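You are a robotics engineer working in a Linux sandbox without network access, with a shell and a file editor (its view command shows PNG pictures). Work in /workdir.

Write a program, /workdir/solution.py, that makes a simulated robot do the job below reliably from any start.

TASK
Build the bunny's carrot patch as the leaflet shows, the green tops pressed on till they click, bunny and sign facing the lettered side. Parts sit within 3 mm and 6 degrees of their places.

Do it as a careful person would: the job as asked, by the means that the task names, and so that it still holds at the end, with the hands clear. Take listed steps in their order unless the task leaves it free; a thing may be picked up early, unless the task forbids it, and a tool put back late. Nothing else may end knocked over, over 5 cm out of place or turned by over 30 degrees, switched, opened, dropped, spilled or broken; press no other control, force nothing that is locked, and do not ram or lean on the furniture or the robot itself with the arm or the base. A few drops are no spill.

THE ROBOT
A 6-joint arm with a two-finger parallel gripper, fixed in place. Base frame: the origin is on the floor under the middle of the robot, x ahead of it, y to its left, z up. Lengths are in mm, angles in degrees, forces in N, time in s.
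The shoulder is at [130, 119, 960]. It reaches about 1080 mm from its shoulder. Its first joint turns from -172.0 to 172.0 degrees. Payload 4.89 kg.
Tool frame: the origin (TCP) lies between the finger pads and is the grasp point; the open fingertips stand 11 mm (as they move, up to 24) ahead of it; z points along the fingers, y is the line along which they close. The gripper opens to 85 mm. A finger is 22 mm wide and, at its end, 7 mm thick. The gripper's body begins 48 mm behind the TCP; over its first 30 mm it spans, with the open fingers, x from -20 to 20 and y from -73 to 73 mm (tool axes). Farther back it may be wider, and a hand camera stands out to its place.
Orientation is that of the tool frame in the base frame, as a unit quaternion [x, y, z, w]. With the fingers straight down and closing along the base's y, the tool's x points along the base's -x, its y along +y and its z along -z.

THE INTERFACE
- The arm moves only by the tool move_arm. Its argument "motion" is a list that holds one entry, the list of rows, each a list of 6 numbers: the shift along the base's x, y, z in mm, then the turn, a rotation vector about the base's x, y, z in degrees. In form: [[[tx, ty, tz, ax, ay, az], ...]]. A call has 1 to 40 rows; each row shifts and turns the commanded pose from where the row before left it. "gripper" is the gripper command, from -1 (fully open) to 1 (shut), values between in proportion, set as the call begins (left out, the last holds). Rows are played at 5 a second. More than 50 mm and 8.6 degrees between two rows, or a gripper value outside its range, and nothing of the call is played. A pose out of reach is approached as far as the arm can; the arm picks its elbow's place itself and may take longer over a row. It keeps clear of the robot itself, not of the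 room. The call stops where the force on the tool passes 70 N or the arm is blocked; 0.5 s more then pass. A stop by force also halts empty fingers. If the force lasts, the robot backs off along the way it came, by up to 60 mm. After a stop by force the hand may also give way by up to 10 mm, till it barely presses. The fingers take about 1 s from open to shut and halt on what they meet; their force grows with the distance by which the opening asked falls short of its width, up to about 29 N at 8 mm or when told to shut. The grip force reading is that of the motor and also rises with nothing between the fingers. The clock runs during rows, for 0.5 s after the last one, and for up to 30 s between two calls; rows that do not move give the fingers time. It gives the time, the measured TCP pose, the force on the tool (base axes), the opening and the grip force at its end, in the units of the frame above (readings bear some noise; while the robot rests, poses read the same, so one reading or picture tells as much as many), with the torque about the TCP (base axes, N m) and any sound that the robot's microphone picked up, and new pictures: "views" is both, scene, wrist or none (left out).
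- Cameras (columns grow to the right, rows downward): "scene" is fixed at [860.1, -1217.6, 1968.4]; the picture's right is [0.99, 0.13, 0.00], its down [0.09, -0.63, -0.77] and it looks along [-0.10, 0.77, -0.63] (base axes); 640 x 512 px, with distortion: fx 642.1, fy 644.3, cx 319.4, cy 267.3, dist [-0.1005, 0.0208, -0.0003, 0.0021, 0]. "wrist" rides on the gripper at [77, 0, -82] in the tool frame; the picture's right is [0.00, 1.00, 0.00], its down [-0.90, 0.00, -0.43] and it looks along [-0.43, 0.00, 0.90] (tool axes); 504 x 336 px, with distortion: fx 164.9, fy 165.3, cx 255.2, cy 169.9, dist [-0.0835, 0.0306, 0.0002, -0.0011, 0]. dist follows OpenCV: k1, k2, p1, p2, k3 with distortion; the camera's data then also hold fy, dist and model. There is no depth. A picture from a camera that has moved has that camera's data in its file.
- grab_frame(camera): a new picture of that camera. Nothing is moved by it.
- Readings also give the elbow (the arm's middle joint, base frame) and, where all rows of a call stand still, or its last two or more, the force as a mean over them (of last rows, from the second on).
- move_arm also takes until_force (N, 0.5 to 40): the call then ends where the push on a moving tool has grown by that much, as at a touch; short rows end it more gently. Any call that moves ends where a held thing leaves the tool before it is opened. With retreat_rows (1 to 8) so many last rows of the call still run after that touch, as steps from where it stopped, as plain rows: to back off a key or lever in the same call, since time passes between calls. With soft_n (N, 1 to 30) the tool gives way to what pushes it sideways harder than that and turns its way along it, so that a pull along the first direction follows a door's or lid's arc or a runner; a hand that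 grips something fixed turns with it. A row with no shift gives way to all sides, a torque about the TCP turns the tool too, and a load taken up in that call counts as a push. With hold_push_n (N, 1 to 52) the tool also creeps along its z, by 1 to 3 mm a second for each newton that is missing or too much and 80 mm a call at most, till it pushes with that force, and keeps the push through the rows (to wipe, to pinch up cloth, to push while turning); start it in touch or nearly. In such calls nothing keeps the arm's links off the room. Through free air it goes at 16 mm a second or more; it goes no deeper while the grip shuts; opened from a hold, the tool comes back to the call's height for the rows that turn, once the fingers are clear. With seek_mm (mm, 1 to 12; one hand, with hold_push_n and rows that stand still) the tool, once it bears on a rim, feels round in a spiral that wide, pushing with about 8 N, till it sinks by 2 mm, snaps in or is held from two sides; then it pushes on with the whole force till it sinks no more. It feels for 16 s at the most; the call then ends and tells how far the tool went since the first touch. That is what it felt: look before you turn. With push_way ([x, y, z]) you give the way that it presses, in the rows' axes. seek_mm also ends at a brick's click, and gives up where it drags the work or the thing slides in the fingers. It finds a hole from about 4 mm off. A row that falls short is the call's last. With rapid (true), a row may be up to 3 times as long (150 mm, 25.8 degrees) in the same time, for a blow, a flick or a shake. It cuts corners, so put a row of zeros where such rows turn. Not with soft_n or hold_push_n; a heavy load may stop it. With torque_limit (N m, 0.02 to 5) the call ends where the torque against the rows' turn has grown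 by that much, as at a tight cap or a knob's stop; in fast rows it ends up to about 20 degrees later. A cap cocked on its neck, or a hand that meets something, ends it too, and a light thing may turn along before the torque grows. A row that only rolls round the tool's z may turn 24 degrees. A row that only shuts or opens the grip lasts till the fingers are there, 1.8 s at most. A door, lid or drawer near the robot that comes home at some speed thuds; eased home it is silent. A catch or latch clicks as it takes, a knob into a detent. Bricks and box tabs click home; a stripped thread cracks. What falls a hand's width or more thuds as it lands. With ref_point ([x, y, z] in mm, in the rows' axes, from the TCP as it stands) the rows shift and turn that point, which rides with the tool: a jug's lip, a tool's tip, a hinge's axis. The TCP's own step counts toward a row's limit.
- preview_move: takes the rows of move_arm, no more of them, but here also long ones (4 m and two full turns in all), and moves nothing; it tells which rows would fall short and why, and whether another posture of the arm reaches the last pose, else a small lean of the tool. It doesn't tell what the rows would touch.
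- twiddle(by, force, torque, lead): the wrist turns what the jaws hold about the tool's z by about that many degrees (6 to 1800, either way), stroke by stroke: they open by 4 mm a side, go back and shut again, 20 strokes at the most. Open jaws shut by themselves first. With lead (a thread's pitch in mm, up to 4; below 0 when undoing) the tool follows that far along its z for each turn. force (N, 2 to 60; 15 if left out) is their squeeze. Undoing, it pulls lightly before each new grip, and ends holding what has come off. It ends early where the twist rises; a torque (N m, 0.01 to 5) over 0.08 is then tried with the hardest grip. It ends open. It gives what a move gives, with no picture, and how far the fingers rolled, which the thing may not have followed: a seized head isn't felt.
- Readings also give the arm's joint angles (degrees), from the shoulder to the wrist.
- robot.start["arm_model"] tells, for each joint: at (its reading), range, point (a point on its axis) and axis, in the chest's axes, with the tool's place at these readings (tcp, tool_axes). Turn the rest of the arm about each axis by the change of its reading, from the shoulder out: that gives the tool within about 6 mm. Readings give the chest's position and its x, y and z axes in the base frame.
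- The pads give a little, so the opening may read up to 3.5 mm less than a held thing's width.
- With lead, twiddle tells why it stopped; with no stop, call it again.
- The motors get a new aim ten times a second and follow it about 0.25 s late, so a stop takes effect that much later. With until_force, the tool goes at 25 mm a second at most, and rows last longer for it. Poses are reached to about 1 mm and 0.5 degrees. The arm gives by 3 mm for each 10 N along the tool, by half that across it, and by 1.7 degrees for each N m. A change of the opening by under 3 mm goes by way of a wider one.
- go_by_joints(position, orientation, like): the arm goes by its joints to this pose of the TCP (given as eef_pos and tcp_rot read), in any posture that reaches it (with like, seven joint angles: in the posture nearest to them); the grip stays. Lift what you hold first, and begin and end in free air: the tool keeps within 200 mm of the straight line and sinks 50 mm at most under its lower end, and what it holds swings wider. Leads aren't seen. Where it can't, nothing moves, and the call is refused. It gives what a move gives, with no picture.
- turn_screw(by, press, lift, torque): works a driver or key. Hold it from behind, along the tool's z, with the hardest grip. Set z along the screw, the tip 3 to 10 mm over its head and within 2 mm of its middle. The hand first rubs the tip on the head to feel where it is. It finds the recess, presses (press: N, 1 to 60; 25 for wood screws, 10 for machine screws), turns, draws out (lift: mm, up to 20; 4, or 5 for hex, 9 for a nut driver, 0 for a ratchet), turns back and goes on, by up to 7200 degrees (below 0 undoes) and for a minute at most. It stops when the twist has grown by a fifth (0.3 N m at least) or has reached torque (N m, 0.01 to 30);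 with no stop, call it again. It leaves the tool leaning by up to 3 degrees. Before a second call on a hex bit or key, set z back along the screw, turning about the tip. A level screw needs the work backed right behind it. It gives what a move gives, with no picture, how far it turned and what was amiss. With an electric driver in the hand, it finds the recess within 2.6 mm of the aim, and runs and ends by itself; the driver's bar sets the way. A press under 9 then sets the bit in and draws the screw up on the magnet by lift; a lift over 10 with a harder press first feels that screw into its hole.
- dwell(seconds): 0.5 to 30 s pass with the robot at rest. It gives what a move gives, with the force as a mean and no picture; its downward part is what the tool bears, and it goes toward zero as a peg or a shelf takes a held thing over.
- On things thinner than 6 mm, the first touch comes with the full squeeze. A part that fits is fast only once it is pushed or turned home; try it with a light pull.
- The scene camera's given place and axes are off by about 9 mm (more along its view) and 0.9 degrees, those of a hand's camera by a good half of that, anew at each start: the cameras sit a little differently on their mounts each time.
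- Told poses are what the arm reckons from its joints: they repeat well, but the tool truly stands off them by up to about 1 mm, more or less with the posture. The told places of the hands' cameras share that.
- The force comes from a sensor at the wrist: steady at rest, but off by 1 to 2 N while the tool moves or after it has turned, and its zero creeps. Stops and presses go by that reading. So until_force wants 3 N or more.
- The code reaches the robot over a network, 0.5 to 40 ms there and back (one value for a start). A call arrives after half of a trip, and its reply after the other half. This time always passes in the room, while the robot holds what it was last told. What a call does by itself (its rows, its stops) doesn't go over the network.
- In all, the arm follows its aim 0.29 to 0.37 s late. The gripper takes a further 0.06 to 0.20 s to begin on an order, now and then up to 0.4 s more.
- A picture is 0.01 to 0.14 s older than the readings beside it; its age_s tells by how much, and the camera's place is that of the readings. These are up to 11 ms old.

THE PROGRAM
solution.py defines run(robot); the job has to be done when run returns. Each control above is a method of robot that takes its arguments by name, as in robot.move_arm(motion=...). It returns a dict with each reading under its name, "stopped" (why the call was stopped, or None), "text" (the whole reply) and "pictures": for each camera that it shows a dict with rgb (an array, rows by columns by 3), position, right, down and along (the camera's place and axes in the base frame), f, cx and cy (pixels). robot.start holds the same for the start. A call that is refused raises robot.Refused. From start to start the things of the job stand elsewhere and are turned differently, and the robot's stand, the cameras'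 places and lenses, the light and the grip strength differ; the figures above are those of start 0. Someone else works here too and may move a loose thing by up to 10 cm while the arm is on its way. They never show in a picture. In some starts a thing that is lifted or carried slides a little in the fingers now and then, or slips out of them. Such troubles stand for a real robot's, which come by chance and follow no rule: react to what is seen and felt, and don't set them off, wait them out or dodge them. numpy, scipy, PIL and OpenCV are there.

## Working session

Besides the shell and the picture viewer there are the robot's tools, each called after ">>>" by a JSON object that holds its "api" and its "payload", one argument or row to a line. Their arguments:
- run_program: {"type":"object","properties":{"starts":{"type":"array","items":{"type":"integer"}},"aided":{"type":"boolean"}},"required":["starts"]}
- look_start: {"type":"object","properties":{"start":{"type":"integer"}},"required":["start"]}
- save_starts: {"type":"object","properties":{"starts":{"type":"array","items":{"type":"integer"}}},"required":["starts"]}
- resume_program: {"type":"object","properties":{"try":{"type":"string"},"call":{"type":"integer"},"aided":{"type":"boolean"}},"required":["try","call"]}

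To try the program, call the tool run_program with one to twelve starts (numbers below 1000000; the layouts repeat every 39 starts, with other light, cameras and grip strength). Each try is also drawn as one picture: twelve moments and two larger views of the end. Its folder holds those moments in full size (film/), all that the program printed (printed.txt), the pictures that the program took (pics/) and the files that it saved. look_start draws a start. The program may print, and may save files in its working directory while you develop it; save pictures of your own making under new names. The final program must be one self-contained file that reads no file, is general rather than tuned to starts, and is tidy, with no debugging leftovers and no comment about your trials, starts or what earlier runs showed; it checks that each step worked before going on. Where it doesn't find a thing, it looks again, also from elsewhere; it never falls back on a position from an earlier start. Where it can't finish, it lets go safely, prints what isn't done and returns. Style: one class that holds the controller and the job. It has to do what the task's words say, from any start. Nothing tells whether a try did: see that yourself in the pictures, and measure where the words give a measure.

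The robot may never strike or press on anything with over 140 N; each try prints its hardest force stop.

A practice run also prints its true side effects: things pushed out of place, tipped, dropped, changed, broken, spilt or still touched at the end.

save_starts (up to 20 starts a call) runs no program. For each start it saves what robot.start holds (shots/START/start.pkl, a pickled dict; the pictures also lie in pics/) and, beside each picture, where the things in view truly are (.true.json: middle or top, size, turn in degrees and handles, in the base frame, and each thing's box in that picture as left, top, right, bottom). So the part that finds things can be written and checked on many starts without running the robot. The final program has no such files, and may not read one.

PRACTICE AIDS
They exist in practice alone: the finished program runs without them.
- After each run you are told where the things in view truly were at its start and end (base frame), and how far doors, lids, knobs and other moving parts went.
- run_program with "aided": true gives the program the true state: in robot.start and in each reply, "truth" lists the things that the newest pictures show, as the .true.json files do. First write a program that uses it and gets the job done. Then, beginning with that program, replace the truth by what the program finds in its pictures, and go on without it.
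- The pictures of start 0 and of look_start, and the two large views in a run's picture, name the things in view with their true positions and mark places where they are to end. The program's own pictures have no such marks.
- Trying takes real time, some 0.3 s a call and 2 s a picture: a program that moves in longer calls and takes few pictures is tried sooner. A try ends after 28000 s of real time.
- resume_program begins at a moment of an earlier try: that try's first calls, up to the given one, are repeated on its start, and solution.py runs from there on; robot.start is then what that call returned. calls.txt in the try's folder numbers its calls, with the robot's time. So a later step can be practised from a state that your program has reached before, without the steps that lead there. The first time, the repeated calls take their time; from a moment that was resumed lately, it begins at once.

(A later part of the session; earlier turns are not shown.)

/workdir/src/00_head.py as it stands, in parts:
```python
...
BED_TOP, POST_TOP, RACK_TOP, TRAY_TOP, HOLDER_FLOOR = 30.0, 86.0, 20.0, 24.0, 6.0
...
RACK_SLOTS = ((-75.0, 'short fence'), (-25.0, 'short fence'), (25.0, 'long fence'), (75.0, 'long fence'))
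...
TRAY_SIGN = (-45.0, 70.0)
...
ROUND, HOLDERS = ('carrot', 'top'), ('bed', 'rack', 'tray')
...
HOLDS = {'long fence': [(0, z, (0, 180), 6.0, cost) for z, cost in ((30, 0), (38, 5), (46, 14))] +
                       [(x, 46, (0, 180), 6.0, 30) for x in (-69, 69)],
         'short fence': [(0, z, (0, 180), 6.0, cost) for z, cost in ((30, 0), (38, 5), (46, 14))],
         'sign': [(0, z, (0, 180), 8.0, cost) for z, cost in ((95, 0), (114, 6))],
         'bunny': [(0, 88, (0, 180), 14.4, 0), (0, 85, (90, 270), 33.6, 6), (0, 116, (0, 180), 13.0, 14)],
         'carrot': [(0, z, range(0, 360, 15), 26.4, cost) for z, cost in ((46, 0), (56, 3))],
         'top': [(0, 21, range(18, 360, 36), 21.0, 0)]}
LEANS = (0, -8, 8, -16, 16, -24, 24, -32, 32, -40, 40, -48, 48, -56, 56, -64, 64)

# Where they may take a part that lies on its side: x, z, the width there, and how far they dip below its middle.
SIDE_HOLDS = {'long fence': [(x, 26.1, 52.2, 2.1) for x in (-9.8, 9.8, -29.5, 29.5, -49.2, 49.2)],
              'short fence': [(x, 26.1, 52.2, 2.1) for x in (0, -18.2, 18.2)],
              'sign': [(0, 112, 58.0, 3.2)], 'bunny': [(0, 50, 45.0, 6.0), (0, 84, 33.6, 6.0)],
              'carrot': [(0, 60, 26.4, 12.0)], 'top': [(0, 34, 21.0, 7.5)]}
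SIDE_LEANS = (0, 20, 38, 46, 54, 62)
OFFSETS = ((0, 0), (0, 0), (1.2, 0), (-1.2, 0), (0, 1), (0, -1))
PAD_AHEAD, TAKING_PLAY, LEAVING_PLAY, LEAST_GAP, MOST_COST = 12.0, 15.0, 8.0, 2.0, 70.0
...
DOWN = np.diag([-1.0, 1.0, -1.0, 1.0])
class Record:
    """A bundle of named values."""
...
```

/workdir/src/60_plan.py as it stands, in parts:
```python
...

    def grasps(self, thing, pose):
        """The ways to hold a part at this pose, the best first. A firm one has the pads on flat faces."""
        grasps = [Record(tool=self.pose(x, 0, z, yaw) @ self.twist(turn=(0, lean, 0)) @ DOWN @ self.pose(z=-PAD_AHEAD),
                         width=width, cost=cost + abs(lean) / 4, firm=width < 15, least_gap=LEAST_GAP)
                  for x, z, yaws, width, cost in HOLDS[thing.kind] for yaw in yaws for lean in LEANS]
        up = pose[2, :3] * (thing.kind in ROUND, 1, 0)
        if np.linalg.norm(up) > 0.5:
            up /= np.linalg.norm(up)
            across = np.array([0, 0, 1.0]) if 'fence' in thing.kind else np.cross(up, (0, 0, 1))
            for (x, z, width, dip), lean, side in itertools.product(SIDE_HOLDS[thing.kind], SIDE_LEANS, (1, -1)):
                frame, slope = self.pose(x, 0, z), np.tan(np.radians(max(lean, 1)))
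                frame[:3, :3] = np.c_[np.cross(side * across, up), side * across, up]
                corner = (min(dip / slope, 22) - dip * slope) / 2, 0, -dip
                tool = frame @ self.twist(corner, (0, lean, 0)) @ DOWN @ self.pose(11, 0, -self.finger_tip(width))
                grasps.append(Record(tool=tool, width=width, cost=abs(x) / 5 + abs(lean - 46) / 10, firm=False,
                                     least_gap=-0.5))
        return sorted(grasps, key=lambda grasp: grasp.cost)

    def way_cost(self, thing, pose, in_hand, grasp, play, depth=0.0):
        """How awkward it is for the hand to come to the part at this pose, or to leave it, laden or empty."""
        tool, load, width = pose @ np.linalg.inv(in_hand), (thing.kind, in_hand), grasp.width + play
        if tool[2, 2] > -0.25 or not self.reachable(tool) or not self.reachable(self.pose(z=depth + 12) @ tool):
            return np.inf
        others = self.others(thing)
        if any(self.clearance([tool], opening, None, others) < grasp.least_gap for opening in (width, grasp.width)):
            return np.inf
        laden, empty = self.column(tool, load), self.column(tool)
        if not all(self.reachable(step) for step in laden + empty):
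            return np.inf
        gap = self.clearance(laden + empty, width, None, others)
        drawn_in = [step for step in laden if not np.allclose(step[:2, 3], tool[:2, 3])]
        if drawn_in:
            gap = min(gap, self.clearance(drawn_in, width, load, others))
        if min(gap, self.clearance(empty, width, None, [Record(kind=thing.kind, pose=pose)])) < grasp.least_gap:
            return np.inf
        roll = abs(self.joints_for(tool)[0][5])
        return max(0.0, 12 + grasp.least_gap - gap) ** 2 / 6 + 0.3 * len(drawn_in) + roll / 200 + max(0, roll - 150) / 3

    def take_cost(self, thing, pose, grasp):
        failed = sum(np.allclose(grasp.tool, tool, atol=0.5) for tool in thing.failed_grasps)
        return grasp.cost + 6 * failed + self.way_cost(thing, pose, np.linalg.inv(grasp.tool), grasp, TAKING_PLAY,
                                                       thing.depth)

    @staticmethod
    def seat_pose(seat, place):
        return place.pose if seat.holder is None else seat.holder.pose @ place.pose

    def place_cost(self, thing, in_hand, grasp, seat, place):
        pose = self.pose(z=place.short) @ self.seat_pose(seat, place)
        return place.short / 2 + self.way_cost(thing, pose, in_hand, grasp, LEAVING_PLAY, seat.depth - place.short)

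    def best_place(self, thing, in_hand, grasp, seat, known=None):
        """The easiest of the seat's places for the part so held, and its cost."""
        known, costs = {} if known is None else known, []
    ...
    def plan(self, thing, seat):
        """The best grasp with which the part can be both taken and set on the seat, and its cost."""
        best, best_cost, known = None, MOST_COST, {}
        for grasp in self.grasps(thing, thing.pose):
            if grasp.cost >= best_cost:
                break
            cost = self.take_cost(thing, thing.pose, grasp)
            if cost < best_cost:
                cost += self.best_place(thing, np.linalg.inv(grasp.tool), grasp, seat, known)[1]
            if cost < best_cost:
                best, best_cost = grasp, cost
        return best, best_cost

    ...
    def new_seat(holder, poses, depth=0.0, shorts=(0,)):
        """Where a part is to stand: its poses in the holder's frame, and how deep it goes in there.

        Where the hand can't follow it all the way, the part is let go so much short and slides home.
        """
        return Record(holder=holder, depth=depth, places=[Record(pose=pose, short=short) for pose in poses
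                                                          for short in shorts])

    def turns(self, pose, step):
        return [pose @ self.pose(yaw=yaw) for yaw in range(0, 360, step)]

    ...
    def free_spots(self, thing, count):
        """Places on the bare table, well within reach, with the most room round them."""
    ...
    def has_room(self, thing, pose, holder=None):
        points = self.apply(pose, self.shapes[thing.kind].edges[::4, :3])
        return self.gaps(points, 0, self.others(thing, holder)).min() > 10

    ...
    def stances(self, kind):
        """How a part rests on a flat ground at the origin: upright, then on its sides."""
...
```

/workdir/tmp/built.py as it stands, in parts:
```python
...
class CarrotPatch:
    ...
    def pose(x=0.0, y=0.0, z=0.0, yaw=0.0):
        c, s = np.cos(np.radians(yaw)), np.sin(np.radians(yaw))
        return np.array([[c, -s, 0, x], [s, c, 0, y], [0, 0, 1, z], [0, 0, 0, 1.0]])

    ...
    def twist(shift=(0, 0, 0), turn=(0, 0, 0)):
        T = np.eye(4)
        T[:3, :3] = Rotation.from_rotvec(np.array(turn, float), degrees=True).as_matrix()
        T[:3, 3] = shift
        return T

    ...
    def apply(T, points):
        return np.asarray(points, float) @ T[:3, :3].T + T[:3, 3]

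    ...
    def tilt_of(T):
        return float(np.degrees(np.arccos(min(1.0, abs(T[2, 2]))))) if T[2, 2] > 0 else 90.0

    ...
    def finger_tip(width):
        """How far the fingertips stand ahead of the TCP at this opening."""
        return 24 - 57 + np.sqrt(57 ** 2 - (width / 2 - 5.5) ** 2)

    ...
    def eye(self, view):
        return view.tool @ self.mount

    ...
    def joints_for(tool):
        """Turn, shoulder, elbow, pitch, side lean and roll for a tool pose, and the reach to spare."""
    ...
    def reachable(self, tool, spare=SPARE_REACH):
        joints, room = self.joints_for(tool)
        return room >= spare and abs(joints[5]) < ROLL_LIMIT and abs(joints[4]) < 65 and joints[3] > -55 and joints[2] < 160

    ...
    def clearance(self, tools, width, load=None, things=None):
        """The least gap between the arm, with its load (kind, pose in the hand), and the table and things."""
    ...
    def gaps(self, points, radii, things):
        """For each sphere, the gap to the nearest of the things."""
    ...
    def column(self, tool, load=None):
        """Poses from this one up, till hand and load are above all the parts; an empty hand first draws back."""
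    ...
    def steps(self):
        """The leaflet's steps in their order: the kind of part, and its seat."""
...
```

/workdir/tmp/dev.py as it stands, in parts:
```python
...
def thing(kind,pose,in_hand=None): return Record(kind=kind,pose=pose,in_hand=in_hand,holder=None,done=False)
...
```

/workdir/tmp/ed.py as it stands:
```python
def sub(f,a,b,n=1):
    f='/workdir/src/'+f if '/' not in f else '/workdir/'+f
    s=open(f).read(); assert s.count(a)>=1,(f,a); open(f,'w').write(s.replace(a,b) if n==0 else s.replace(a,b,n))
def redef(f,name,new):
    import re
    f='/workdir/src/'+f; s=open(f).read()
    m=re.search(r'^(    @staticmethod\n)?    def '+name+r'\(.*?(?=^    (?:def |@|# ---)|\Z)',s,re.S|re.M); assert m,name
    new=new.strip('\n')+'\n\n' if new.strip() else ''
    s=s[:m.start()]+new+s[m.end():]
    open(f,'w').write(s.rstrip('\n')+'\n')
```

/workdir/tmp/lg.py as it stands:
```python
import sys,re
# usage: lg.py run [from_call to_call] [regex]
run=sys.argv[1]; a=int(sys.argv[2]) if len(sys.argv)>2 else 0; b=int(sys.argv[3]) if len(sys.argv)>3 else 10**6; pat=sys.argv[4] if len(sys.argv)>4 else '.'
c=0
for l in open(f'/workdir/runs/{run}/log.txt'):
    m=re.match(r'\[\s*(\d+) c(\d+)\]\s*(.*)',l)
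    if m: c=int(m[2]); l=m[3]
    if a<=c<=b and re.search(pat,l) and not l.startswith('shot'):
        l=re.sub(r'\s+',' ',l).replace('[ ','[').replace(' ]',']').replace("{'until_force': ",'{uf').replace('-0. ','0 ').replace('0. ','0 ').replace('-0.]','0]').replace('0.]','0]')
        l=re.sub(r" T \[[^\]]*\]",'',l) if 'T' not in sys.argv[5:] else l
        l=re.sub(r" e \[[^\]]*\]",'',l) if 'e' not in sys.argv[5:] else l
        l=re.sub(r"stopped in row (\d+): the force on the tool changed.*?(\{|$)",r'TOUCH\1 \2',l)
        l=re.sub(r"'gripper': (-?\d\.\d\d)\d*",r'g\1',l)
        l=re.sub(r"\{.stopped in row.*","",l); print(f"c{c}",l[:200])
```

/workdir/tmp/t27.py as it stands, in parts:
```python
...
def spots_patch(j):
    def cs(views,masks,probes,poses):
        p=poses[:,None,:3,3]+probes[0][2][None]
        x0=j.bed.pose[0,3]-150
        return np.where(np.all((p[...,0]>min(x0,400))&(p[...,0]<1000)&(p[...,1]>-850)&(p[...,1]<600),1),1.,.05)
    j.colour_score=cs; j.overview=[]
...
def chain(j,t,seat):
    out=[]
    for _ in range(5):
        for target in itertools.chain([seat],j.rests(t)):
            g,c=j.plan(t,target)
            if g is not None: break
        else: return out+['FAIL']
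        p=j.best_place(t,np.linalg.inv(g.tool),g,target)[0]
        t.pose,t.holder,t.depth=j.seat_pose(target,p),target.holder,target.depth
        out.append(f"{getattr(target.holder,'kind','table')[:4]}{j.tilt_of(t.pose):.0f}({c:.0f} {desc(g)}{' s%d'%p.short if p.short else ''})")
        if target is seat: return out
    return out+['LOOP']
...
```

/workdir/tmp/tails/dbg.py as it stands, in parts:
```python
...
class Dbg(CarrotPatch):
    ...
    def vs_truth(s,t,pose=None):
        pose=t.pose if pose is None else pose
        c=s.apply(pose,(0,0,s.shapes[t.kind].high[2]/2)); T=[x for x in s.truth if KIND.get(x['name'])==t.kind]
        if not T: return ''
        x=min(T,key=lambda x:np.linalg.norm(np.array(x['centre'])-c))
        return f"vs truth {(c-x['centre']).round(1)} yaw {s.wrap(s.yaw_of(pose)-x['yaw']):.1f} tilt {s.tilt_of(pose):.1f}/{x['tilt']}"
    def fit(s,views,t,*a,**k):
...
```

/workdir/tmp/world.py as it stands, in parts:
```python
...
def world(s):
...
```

```bash
cd /workdir; for s in 014_start3 014_start13 014_start20 012_start19 011_start19; do echo == $s; python3 tmp/lg.py $s 0 9999 'MOVED|DROP|> install' | cut -c1-170 | sed 's/vs truth//g' | awk '/install/{printf "%s ", $1":"$4; next}{print ""; printf "   %s\n",$0}'; echo; done | grep -v '^$'
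```

```text
== 014_start3
c27:long c45:short 
   c55 held short fence 22 MOVED d [5.2 -0.2 -4.7 -0.1 -6.6 -0.1] before  [-3.9 -1. 23.6] yaw -0.0 tilt 0.1/16 after  [-6.1 -0.8 18.8] yaw -0.2 tilt 6.5/16
== 014_start13
c27:long c45:short c63:short 
   c75 held short fence 29 MOVED d [2.9 0 -2. -0.3 -7.5 0.2] before  [-0.4 0.3 20.1] yaw -0.1 tilt 0.2/3 after  [0 0.1 17.9] yaw 0.1 tilt 7.6/3
   c79 held short fence 30 MOVED d [1.3 0.1 -3.6 0 -3.7 0.1] before  [-3.9 1.3 18.6] yaw -0.5 tilt 0.3/16 after  [-3.6 1.1 15.] yaw -0.4 tilt 4.0/16
   c83 held short fence 31 MOVED d [5.2 0 -3.5 -0.3 -6.7 0] before  [-4.7 1.1 13.8] yaw 0.2 tilt 0.2/20 after  [-6.7 1.7 10.1] yaw 0.3 tilt 6.9/20
   c93 held short fence 33 MOVED d [0.1 -0.1 0.7 -0.1 0.7 0.1] before  [-9.5 2.5 9.5] yaw 0.2 tilt 0.3/30 after  [-9.9 2.7 10.1] yaw 0.3 tilt 0.4/30
   c98 held short fence 34 MOVED d [-0.5 -0.1 -5.2 -0.1 -0.8 0] before  [-9. 3.3 15.] yaw 0.3 tilt 0.1/29 after  [-8.1 3. 9.8] yaw 0.3 tilt 0.8/29
== 014_start20
c27:long c45:short 
   c55 held short fence 22 MOVED d [-3. 0.2 -8.8 0.2 5.9 0.1] before  [-0.2 0.3 9.] yaw -0.5 tilt 0.2/6 after  [0.1 0.1 0] yaw -0.4 tilt 5.8/6
c63:short 
   c73 held short fence 28 MOVED d [-0.8 -0.1 -2.6 -0.1 1.7 0] before  [0.2 0.5 2.2] yaw 0.3 tilt 0.4/2 after  [0.3 0.4 -0.4] yaw 0.3 tilt 1.7/2
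c81:sign c100:bunny c119:carrot c136:carrot c153:carrot c170:top 
   c180 held top 66 MOVED d [0.4 -0.4 2.4 -1.3 1.4 0.2] before  [-0.7 1. -3.5] yaw -1.0 tilt 0.2/2 after  [0 0.4 -1.1] yaw -0.9 tilt 1.8/2
c187:top c204:top c221:long 
   c230 DROP long fence [684.5, 73.2, 945.6] stopped in row 9: the held thing left the tool; the commanded pose is now the measured one 17 {} t 405.4
== 012_start19
c27:long 
   c35 DROP long fence [435.0, -80.1, 948.1] stopped in row 10: the held thing left the tool; the commanded pose is now the measured one 16 {} t 73.5
c51:short c69:short c87:sign c105:bunny c123:carrot c139:carrot 
   c148 held carrot 54 MOVED d [6.2 0.3 3.5 0.1 -5.5 0] before  [0.8 -2. -1.4] yaw 7.7 tilt 0.3/5 after  [2.6 -0.6 1.9] yaw 7.7 tilt 5.8/5
   c150 held carrot 55 MOVED d [-4.1 -0.1 -2.3 0 4.7 0] before  [2.9 -0.2 1.1] yaw 7.6 tilt 0.2/9 after  [2.4 -0.6 -1.3] yaw 7.6 tilt 4.6/9
   c162 held carrot 58 MOVED d [2. -0.1 -0.3 0 -1.8 0] before  [3. -0.8 -1.6] yaw 7.6 tilt 0.2/6 after  [3.6 -0.5 -2.] yaw 7.6 tilt 1.6/6
   c166 held carrot 59 MOVED d [4.1 -0.1 -0.8 0 -3.5 0] before  [3.3 0.1 -2.] yaw 7.5 tilt 0.1/6 after  [4.8 0.7 -2.9] yaw 7.5 tilt 3.6/6
   c170 held carrot 60 MOVED d [-3.4 -0.3 -1.3 -0.1 3.6 0] before  [4.3 -0.1 -2.8] yaw 7.4 tilt 0.3/9 after  [3.6 -0.7 -4.2] yaw 7.4 tilt 3.7/9
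== 011_start19
c27:long c49:short c71:short c97:sign c138:bunny c162:carrot 
```

```bash
cd /workdir/tmp; python3 - <<'E'
from ed import *
sub('00_head.py',"""                       [(x, 46, (0, 180), 6.0, 30) for x in (-69, 69)],""","""                       [(x, z, (0, 180), 6.0, cost) for z, cost in ((38, 14), (46, 24)) for x in (-69, 69)],""")
redef('60_plan.py','grasps','''
    def grasps(self, thing, pose):
        """The ways to hold a part at this pose, the best first. A firm one has the pads on flat faces."""
        def grasp(tool, width, cost, firm, skew=0, least_gap=LEAST_GAP):
            return Record(tool=self.pose(yaw=skew) @ tool, in_hand=np.linalg.inv(tool), width=width, cost=cost,
                          firm=firm, opening=width + TAKING_PLAY + abs(skew) / 2, least_gap=least_gap)

        grasps, stands_free = [], thing.holder is None and self.tilt_of(pose) < 5
        for (x, z, yaws, width, cost), lean in itertools.product(HOLDS[thing.kind], LEANS):
            skews = SKEWS if stands_free and thing.kind == 'bunny' and width < 15 else (0,)
            for yaw, skew in itertools.product(yaws, skews):
                tool = self.pose(x, 0, z, yaw) @ self.twist(turn=(0, lean, 0)) @ DOWN @ self.pose(z=-PAD_AHEAD)
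                grasps.append(grasp(tool, width, cost + abs(lean) / 4 + 1.5 * abs(skew), width < 15, skew))
        up = pose[2, :3] * (thing.kind in ROUND, 1, 0)
        if np.linalg.norm(up) > 0.5:
            up /= np.linalg.norm(up)
            across = np.array([0, 0, 1.0]) if 'fence' in thing.kind else np.cross(up, (0, 0, 1))
            for (x, z, width, dip), lean, side in itertools.product(SIDE_HOLDS[thing.kind], SIDE_LEANS, (1, -1)):
                frame, slope = self.pose(x, 0, z), np.tan(np.radians(max(abs(lean), 1)))
                frame[:3, :3] = np.c_[np.cross(side * across, up), side * across, up]
                corner = np.sign(lean + 0.1) * (min(dip / slope, 22) - dip * slope) / 2, 0, -dip
                tip = self.pose(np.sign(lean + 0.1) * 11, 0, -self.finger_tip(width))
                grasps.append(grasp(frame @ self.twist(corner, (0, lean, 0)) @ DOWN @ tip, width,
                                    abs(x) / 5 + abs(abs(lean) - 46) / 10, False, least_gap=-0.5))
        return sorted(grasps, key=lambda entry: entry.cost)
''')
E
cat > t33.py <<'E'
from t27 import *
j=world(2)
t=[t for t in j.things if t.kind=='long fence'][0]; t.holder=None
P=j.pose(600,0,740)@j.stances('long fence')[1]
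M.SIDE_LEANS=(46,-46)
for g in j.grasps(t,P):
    if not g.firm and g.cost<2.1:
        T=P@g.tool; tip=j.finger_tip(g.width)
        print(T[:3,2].round(2),'cam',(j.apply(T,(77,0,-82))-P[:3,3]).round(),'corners',[(j.apply(T,(x,0,tip))-(600,0,740)).round(1) for x in (-11,11)])
E
python3 t33.py
```

```text
[ 0.72 -0.   -0.69] cam [-22. -26. 132.] corners [array([-9.7, -0. ,  0.8]), array([ 5.6,  0. , 16.6])]
[-0.72 -0.   -0.69] cam [  2. -26. 132.] corners [array([-9.9, -0. ,  0.8]), array([-25.2,   0. ,  16.6])]
[-0.72 -0.   -0.69] cam [109. -26.  21.] corners [array([-25.2,   0. ,  16.6]), array([-9.9, -0. ,  0.8])]
[ 0.72 -0.   -0.69] cam [-129.  -26.   21.] corners [array([ 5.6,  0. , 16.6]), array([-9.7, -0. ,  0.8])]
[ 0.72 -0.   -0.69] cam [ -2. -26. 132.] corners [array([ 9.9, -0. ,  0.8]), array([25.2,  0. , 16.6])]
[-0.72 -0.   -0.69] cam [ 22. -26. 132.] corners [array([ 9.7, -0. ,  0.8]), array([-5.6,  0. , 16.6])]
[-0.72 -0.   -0.69] cam [129. -26.  21.] corners [array([-5.6,  0. , 16.6]), array([ 9.7, -0. ,  0.8])]
[ 0.72 -0.   -0.69] cam [-109.  -26.   21.] corners [array([25.2,  0. , 16.6]), array([ 9.9, -0. ,  0.8])]
```

```bash
cd /workdir/tmp; python3 - <<'E'
from ed import *
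sub('60_plan.py',"np.tan(np.radians(max(abs(lean), 1)))","np.tan(np.radians(max(lean, 1)))")
sub('60_plan.py',"""                corner = np.sign(lean + 0.1) * (min(dip / slope, 22) - dip * slope) / 2, 0, -dip
                tip = self.pose(np.sign(lean + 0.1) * 11, 0, -self.finger_tip(width))
                grasps.append(grasp(frame @ self.twist(corner, (0, lean, 0)) @ DOWN @ tip, width,
                                    abs(x) / 5 + abs(abs(lean) - 46) / 10, False, least_gap=-0.5))
""","""                corner = (min(dip / slope, 22) - dip * slope) / 2, 0, -dip
                tool = frame @ self.twist(corner, (0, lean, 0)) @ DOWN @ self.pose(11, 0, -self.finger_tip(width))
                grasps.append(grasp(tool, width, abs(x) / 5 + abs(lean - 46) / 10, False, least_gap=-0.5))
""")
sub('00_head.py',"-56, 56, -64, 64)\n","-56, 56, -64, 64)\nSKEWS = (0, -15, 15, -25, 25)\n")
redef('60_plan.py','way_cost','''
    def way_cost(self, thing, pose, tool, in_hand, grasp, opening, depth):
        """How awkward it is for the hand to come to the part at this pose, or to leave it, laden or empty."""
        if tool[2, 2] > -0.25 or not self.reachable(tool) or not self.reachable(self.pose(z=depth + 12) @ tool):
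            return np.inf
        others, load = self.others(thing), (thing.kind, in_hand)
        if any(self.clearance([tool], width, None, others) < grasp.least_gap for width in (opening, grasp.width)):
            return np.inf
        laden, empty = self.column(tool, load), self.column(tool)
        if not all(self.reachable(step) for step in laden + empty):
            return np.inf
        gap = self.clearance(laden + empty, opening, None, others)
        drawn_in = [step for step in laden if not np.allclose(step[:2, 3], tool[:2, 3])]
        if drawn_in:
            gap = min(gap, self.clearance(drawn_in, opening, load, others))
        itself = [Record(kind=thing.kind, pose=pose)]
        if gap < grasp.least_gap or self.clearance(empty[1:], opening, None, itself) < 1:
            return np.inf
        roll = abs(self.joints_for(tool)[0][5])
        return max(0.0, 12 + grasp.least_gap - gap) ** 2 / 6 + 0.3 * len(drawn_in) + roll / 200 + max(0, roll - 150) / 3
''')
redef('60_plan.py','take_cost','''
    def take_cost(self, thing, pose, grasp):
        failed = sum(np.allclose(grasp.tool, tool, atol=0.5) for tool in thing.failed_grasps)
        way = self.way_cost(thing, pose, pose @ grasp.tool, grasp.in_hand, grasp, grasp.opening, thing.depth)
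        return grasp.cost + 6 * failed + way
''')
redef('60_plan.py','place_cost','''
    def place_cost(self, thing, in_hand, grasp, seat, place):
        pose = self.pose(z=place.short) @ self.seat_pose(seat, place)
        return place.short + self.way_cost(thing, pose, pose @ np.linalg.inv(in_hand), in_hand, grasp,
                                           grasp.width + LEAVING_PLAY, seat.depth - place.short)
''')
sub('60_plan.py',"self.best_place(thing, np.linalg.inv(grasp.tool), grasp, seat, known)[1]","self.best_place(thing, grasp.in_hand, grasp, seat, known)[1]")
sub('tmp/t27.py',"np.linalg.inv(g.tool),g,target","g.in_hand,g,target")
E
python3 t27.py 10 13 25 3 33 > o1.txt & python3 t27.py 21 36 38 23 0 > o2.txt; wait; cat o1.txt o2.txt
```

```text
10 57s bu:bed0(49 w13 z116 x0 l40) lo:bed0(40 w6 z38 x69 l16 s5)
13 48s ca:bed0(39 w26 z56 x0 l32) lo:bed0(40 w6 z38 x69 l16 s5)
25 60s bu:bed0(23 w34 z85 x0 l40) lo:bed0(40 w6 z38 x69 l16 s5)
3 53s lo:bed0(40 w6 z38 x69 l16 s5)
33 36s ca:bed0(25 w26 z56 x0 l32) lo:bed0(40 w6 z38 x-69 l16 s5)
21 47s ca:bed0(25 w26 z56 x0 l32) lo:bed0(40 w6 z38 x69 l16 s5)
36 44s ca:tabl0(40 w26 z56 x0 l56)>bed0(6 w26 z56 x0 l8) lo:bed0(40 w6 z38 x69 l16 s5)
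38 47s lo:bed0(40 w6 z38 x-69 l16 s5)
23 50s bu:bed0(32 w13 z116 x0 l32) lo:bed0(40 w6 z38 x69 l16 s5)
0 49s lo:bed0(40 w6 z38 x-69 l16 s5)
```

```bash
cd /workdir/tmp; cat > t34.py <<'E'
from t27 import *
rng=np.random.default_rng(int(sys.argv[1]))
for s in map(int,sys.argv[1:]):
    j=world(s); spots_patch(j); t0=time.time(); print('==',s)
    for n,(kind,seat) in enumerate(j.steps()):
        parts=[t for t in j.things if t.kind==kind and not t.done]
        if not parts: continue
        t=parts[0]
        if n in (0,1,3,4,6,9,11):
            while True:
                st=j.stances(kind); mid=(t.pose[:2,3]+j.bed.pose[:2,3])/2+rng.normal(size=2)*90
                P=j.pose(*mid,740,rng.uniform(0,360))@st[rng.integers(1,len(st))]
                if j.gaps(j.apply(P,j.shapes[kind].edges[:,:3]),0,j.others(t)).min()>1: break
            g=j.gaps(j.apply(P,j.shapes[kind].edges[:,:3]),0,j.others(t)).min()
            t.pose,t.holder,t.depth=P,None,0; t1=time.time()
            r=chain(j,t,seat); print(' ',kind[:3],f'gap{g:.0f}','>'.join(r),f'{time.time()-t1:.0f}s',flush=True)
        t.pose,t.holder,t.done=j.seat_pose(seat,seat.places[0]),seat.holder,True
E
python3 t34.py 2 8 13 > o1.txt & python3 t34.py 19 24 31 > o2.txt; wait; cat o1.txt o2.txt
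```

```text
== 2
  lon gap11 rack90(20 w52 z26 x29 l90)>bed0(9 w6 z30 x0 l32) 4s
  sho gap61 rack90(13 w52 z26 x1 l90)>bed0(7 w6 z30 x0 l24) 3s
  sig gap1 FAIL 1s
  bun gap23 bed0(15 w34 z84 x0 l52) 0s
  car gap33 FAIL 4s
  top gap28 carr0(11 w21 z35 x9 l44) 0s
  lon gap25 rack90(14 w52 z26 x-7 l90)>bed0(37 w6 z38 x-69 l16 s5) 11s
== 8
  lon gap7 rack90(13 w52 z26 x-7 l90)>bed0(7 w6 z30 x0 l24) 4s
  sho gap12 rack90(12 w52 z26 x3 l90)>bed0(6 w6 z30 x0 l24) 3s
  sig gap36 bed0(11 w58 z109 x0 l44) 0s
  bun gap5 tabl90(41 w45 z50 x0 l90)>bed0(18 w34 z84 x0 l52) 1s
  car gap33 tabl85(38 w26 z60 x0 l90)>bed0(19 w26 z61 x-3 l52) 3s
  top gap66 carr0(10 w21 z35 x-7 l44) 1s
  lon gap2 rack90(24 w52 z26 x-8 l90)>bed0(43 w6 z38 x-69 l24 s10) 11s
== 13
  lon gap16 rack90(13 w52 z26 x-7 l90)>bed0(9 w6 z30 x0 l32) 6s
  sho gap46 rack90(12 w52 z26 x-2 l90)>bed0(7 w6 z30 x0 l24) 4s
  sig gap54 bed0(19 w58 z110 x0 l36) 0s
  bun gap13 tabl90(36 w34 z83 x0 l110)>bed0(30 w34 z84 x0 l36) 1s
  car gap36 bed0(14 w26 z61 x0 l52) 1s
  top gap13 tabl85(22 w21 z33 x-7 l136)>tabl85(22 w21 z33 x-7 l136)>tabl85(22 w21 z33 x-7 l136)>tabl85(22 w21 z33 x-7 l136)>tabl85(22 w21 z33 x-7 l136)>LOOP 9s
  lon gap31 rack90(13 w52 z26 x7 l90)>bed0(43 w6 z38 x69 l24 s10) 13s
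== 19
  lon gap4 rack90(17 w52 z26 x12 l90)>bed0(20 w6 z38 x0 l48) 6s
  sho gap37 rack90(14 w52 z26 x-1 l90)>bed0(18 w6 z38 x0 l40) 2s
  sig gap11 tabl90(25 w58 z112 x0 l90)>bed0(19 w58 z109 x0 l44) 1s
  bun gap15 tabl90(27 w45 z50 x0 l110)>bed0(25 w34 z84 x0 l36) 3s
  car gap52 tabl0(15 w26 z61 x3 l52)>bed0(10 w26 z46 x0 l24) 8s
  top gap23 tabl85(27 w21 z34 x3 l128)>carr0(11 w21 z35 x3 l44) 2s
  lon gap4 rack90(17 w52 z26 x-13 l90)>bed0(49 w6 z38 x69 l32 s20) 7s
== 24
  lon gap20 rack90(14 w52 z26 x13 l90)>bed0(6 w6 z30 x0 l24) 2s
  sho gap53 rack90(12 w52 z26 x-2 l90)>bed0(7 w6 z30 x0 l24) 4s
  sig gap55 bed0(11 w58 z108 x0 l52) 0s
  bun gap82 bed0(14 w34 z84 x0 l44) 0s
  car gap50 bed0(15 w26 z61 x-3 l52) 1s
  top gap39 tabl85(23 w21 z34 x-7 l128)>carr0(17 w21 z37 x-6 l70) 2s
  lon gap15 rack90(14 w52 z26 x7 l90)>bed0(43 w6 z38 x69 l24 s10) 10s
== 31
  lon gap34 rack90(14 w52 z26 x7 l90)>bed0(8 w6 z30 x0 l24) 4s
  sho gap91 rack90(12 w52 z26 x3 l90)>bed0(7 w6 z30 x0 l24) 4s
  sig gap1 FAIL 1s
  bun gap10 tabl90(30 w34 z83 x0 l110)>tabl90(27 w45 z50 x0 l110)>tabl90(27 w45 z50 x0 l110)>tabl90(27 w45 z50 x0 l110)>tabl90(27 w45 z50 x0 l110)>LOOP 13s
  car gap46 bed0(14 w26 z61 x-3 l52) 1s
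  top gap46 carr0(11 w21 z37 x2 l70) 0s
  lon gap3 rack90(13 w52 z26 x13 l90)>bed0(43 w6 z38 x-69 l24 s10) 12s
```

```bash
cd /workdir/tmp; python3 - <<'E'
from ed import *
sub('60_plan.py',"np.tan(np.radians(max(lean, 1)))","np.tan(np.radians(abs(lean)))")
sub('60_plan.py',"""                corner = (min(dip / slope, 22) - dip * slope) / 2, 0, -dip
                tool = frame @ self.twist(corner, (0, lean, 0)) @ DOWN @ self.pose(11, 0, -self.finger_tip(width))
                grasps.append(grasp(tool, width, abs(x) / 5 + abs(lean - 46) / 10, False, least_gap=-0.5))
""","""                corner = np.sign(lean) * (min(dip / slope, 22) - dip * slope) / 2, 0, -dip
                pad = self.pose(np.sign(lean) * 11, 0, -self.finger_tip(width))
                grasps.append(grasp(frame @ self.twist(corner, (0, lean, 0)) @ DOWN @ pad, width,
                                    cost + abs(abs(lean) - 46) / 10, False, least_gap=-0.5))
""")
sub('60_plan.py',"for (x, z, width, dip), lean, side in","for (x, z, width, dip, cost), lean, side in")
s=open('/workdir/src/00_head.py').read()
a=s.index('# Where they may take a part that lies'); b=s.index('OFFSETS =')
s=s[:a]+'''# Where they may take a part that lies on its side: x, z, the width there, their dip below its middle, the cost.
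SIDE_HOLDS = {'long fence': [(x, 26.1, 52.2, 2.1, abs(x) / 5) for x in (-9.8, 9.8, -29.5, 29.5, -49.2, 49.2)],
              'short fence': [(x, 26.1, 52.2, 2.1, abs(x) / 5) for x in (0, -18.2, 18.2, -36.4, 36.4)],
              'sign': [(0, 112, 58.0, 3.2, 0), (0, 75, 14.0, 3.2, 0), (0, 50, 14.0, 3.2, 8)],
              'bunny': [(0, 84, 33.6, 6.0, 0), (0, 50, 45.0, 6.0, 0), (0, 14, 27.6, 6.0, 12)],
              'carrot': [(0, 60, 26.4, 12.0, 0), (0, 42, 23.6, 10.3, 6)], 'top': [(0, 34, 21.0, 7.5, 0), (0, 10, 15.0, 6.5, 6)]}
SIDE_LEANS = (1, 20, 30, 38, 46, 54, 62, -20, -28)
'''+s[b:]
open('/workdir/src/00_head.py','w').write(s)
redef('60_plan.py','rests','''
    def rests(self, thing, seat):
        """Seats where a part can be set down to be taken in a better way, the most helpful first."""
        def seats(holder, poses, depth=0.0):
            frame = np.eye(4) if holder is None else holder.pose
            poses = [pose for pose in poses if self.has_room(thing, frame @ pose, holder)]
            return [self.new_seat(holder, poses, depth)] if poses else []

        spots, onward = self.free_spots(thing, 4), []
        if thing.kind == 'sign':
            onward += seats(self.tray, self.turns(self.pose(*TRAY_SIGN, HOLDER_FLOOR), 180), TRAY_TOP - HOLDER_FLOOR)
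        for spot in spots * (thing.kind != 'sign' or thing is self.held):
            onward += seats(None, self.turns(spot, 30))
        if 'fence' in thing.kind:
            half = self.shapes[thing.kind].high[0]
            ends = [self.twist((-26.1 * side, 0, half), (0, 90 * side, 0)) for side in (1, -1)]
            slots = [turned for y, _ in RACK_SLOTS for x in (-25, 25)
                     for turned in self.turns(self.pose(x, y, HOLDER_FLOOR), 180)]
            onward += seats(self.rack, [slot @ end for slot in slots for end in ends], RACK_TOP - HOLDER_FLOOR)
        yield from onward
        up = (self.command @ thing.in_hand if thing is self.held else thing.pose)[2, :3]
        lying = max(self.stances(thing.kind)[1:], key=lambda stance: stance[2, :3] @ up)
        helpful = [grasp for grasp in self.grasps(thing, lying) if (lying @ grasp.tool)[2, 2] < -0.5 and grasp.cost < 5 and
                   any(self.best_place(thing, grasp.in_hand, grasp, goal)[1] < 15 for goal in [seat] + onward[::-1])]
        for spot in spots:
            poses = [pose @ lying for pose in self.turns(spot, 30)]
            yield from seats(None, [pose for pose in poses if any(self.take_cost(thing, pose, grasp) < 40 for grasp in helpful)])
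''')
sub('tmp/t27.py',"j.rests(t)","j.rests(t,seat)")
sub('tmp/t34.py',"flush=True)","P[:2,3].round() if 'FAIL' in r or 'LOOP' in r else '',flush=True)")
E
python3 t34.py 2 8 13 > o1.txt & python3 t34.py 19 24 31 > o2.txt; wait; cat o1.txt o2.txt | grep -v 'lon\|sho'
```

```text
== 2
  sig gap1 tray0(20 w14 z73 x0 l62)>bed0(1 w8 z95 x0 l0) 1s 
  bun gap23 bed0(15 w34 z84 x0 l52) 1s 
  car gap33 tabl85(40 w24 z45 x-4 l70)>bed0(15 w26 z63 x-3 l60) 3s 
  top gap28 carr0(11 w21 z35 x9 l44) 1s 
== 8
  sig gap36 bed0(11 w58 z109 x0 l44) 0s 
  bun gap5 tabl90(39 w34 z85 x0 l120)>bed0(18 w34 z84 x0 l52) 3s 
  car gap33 bed0(16 w26 z63 x-2 l62) 0s 
  top gap66 carr0(10 w21 z35 x-7 l44) 1s 
== 13
  sig gap54 bed0(19 w58 z110 x0 l36) 0s 
  bun gap13 tabl90(30 w34 z85 x0 l118)>tabl0(35 w45 z49 x0 l60)>bed0(1 w14 z88 x0 l0) 5s 
  car gap36 bed0(14 w26 z61 x0 l52) 1s 
  top gap13 tabl85(22 w21 z33 x-7 l136)>carr0(17 w21 z37 x-6 l70) 5s 
== 19
  sig gap11 tabl90(25 w58 z112 x0 l91)>bed0(19 w58 z109 x0 l44) 1s 
  bun gap15 tabl90(27 w45 z51 x0 l120)>bed0(20 w34 z84 x0 l36) 6s 
  car gap52 tabl0(13 w26 z63 x3 l62)>bed0(10 w26 z46 x0 l24) 8s 
  top gap23 tabl85(27 w21 z33 x3 l120)>carr0(11 w21 z35 x3 l44) 4s 
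== 24
  sig gap55 bed0(11 w58 z108 x0 l62) 1s 
  bun gap82 bed0(14 w34 z84 x0 l44) 0s 
  car gap50 bed0(15 w26 z61 x-3 l52) 1s 
  top gap39 carr0(10 w21 z37 x-6 l70) 0s 
== 31
  sig gap1 FAIL 1s [ 572. -324.]
  bun gap10 tabl0(24 w45 z49 x0 l62)>bed0(0 w14 z88 x0 l0) 1s 
  car gap46 bed0(14 w26 z61 x-3 l52) 1s 
  top gap46 carr0(11 w21 z35 x2 l62) 1s 
```

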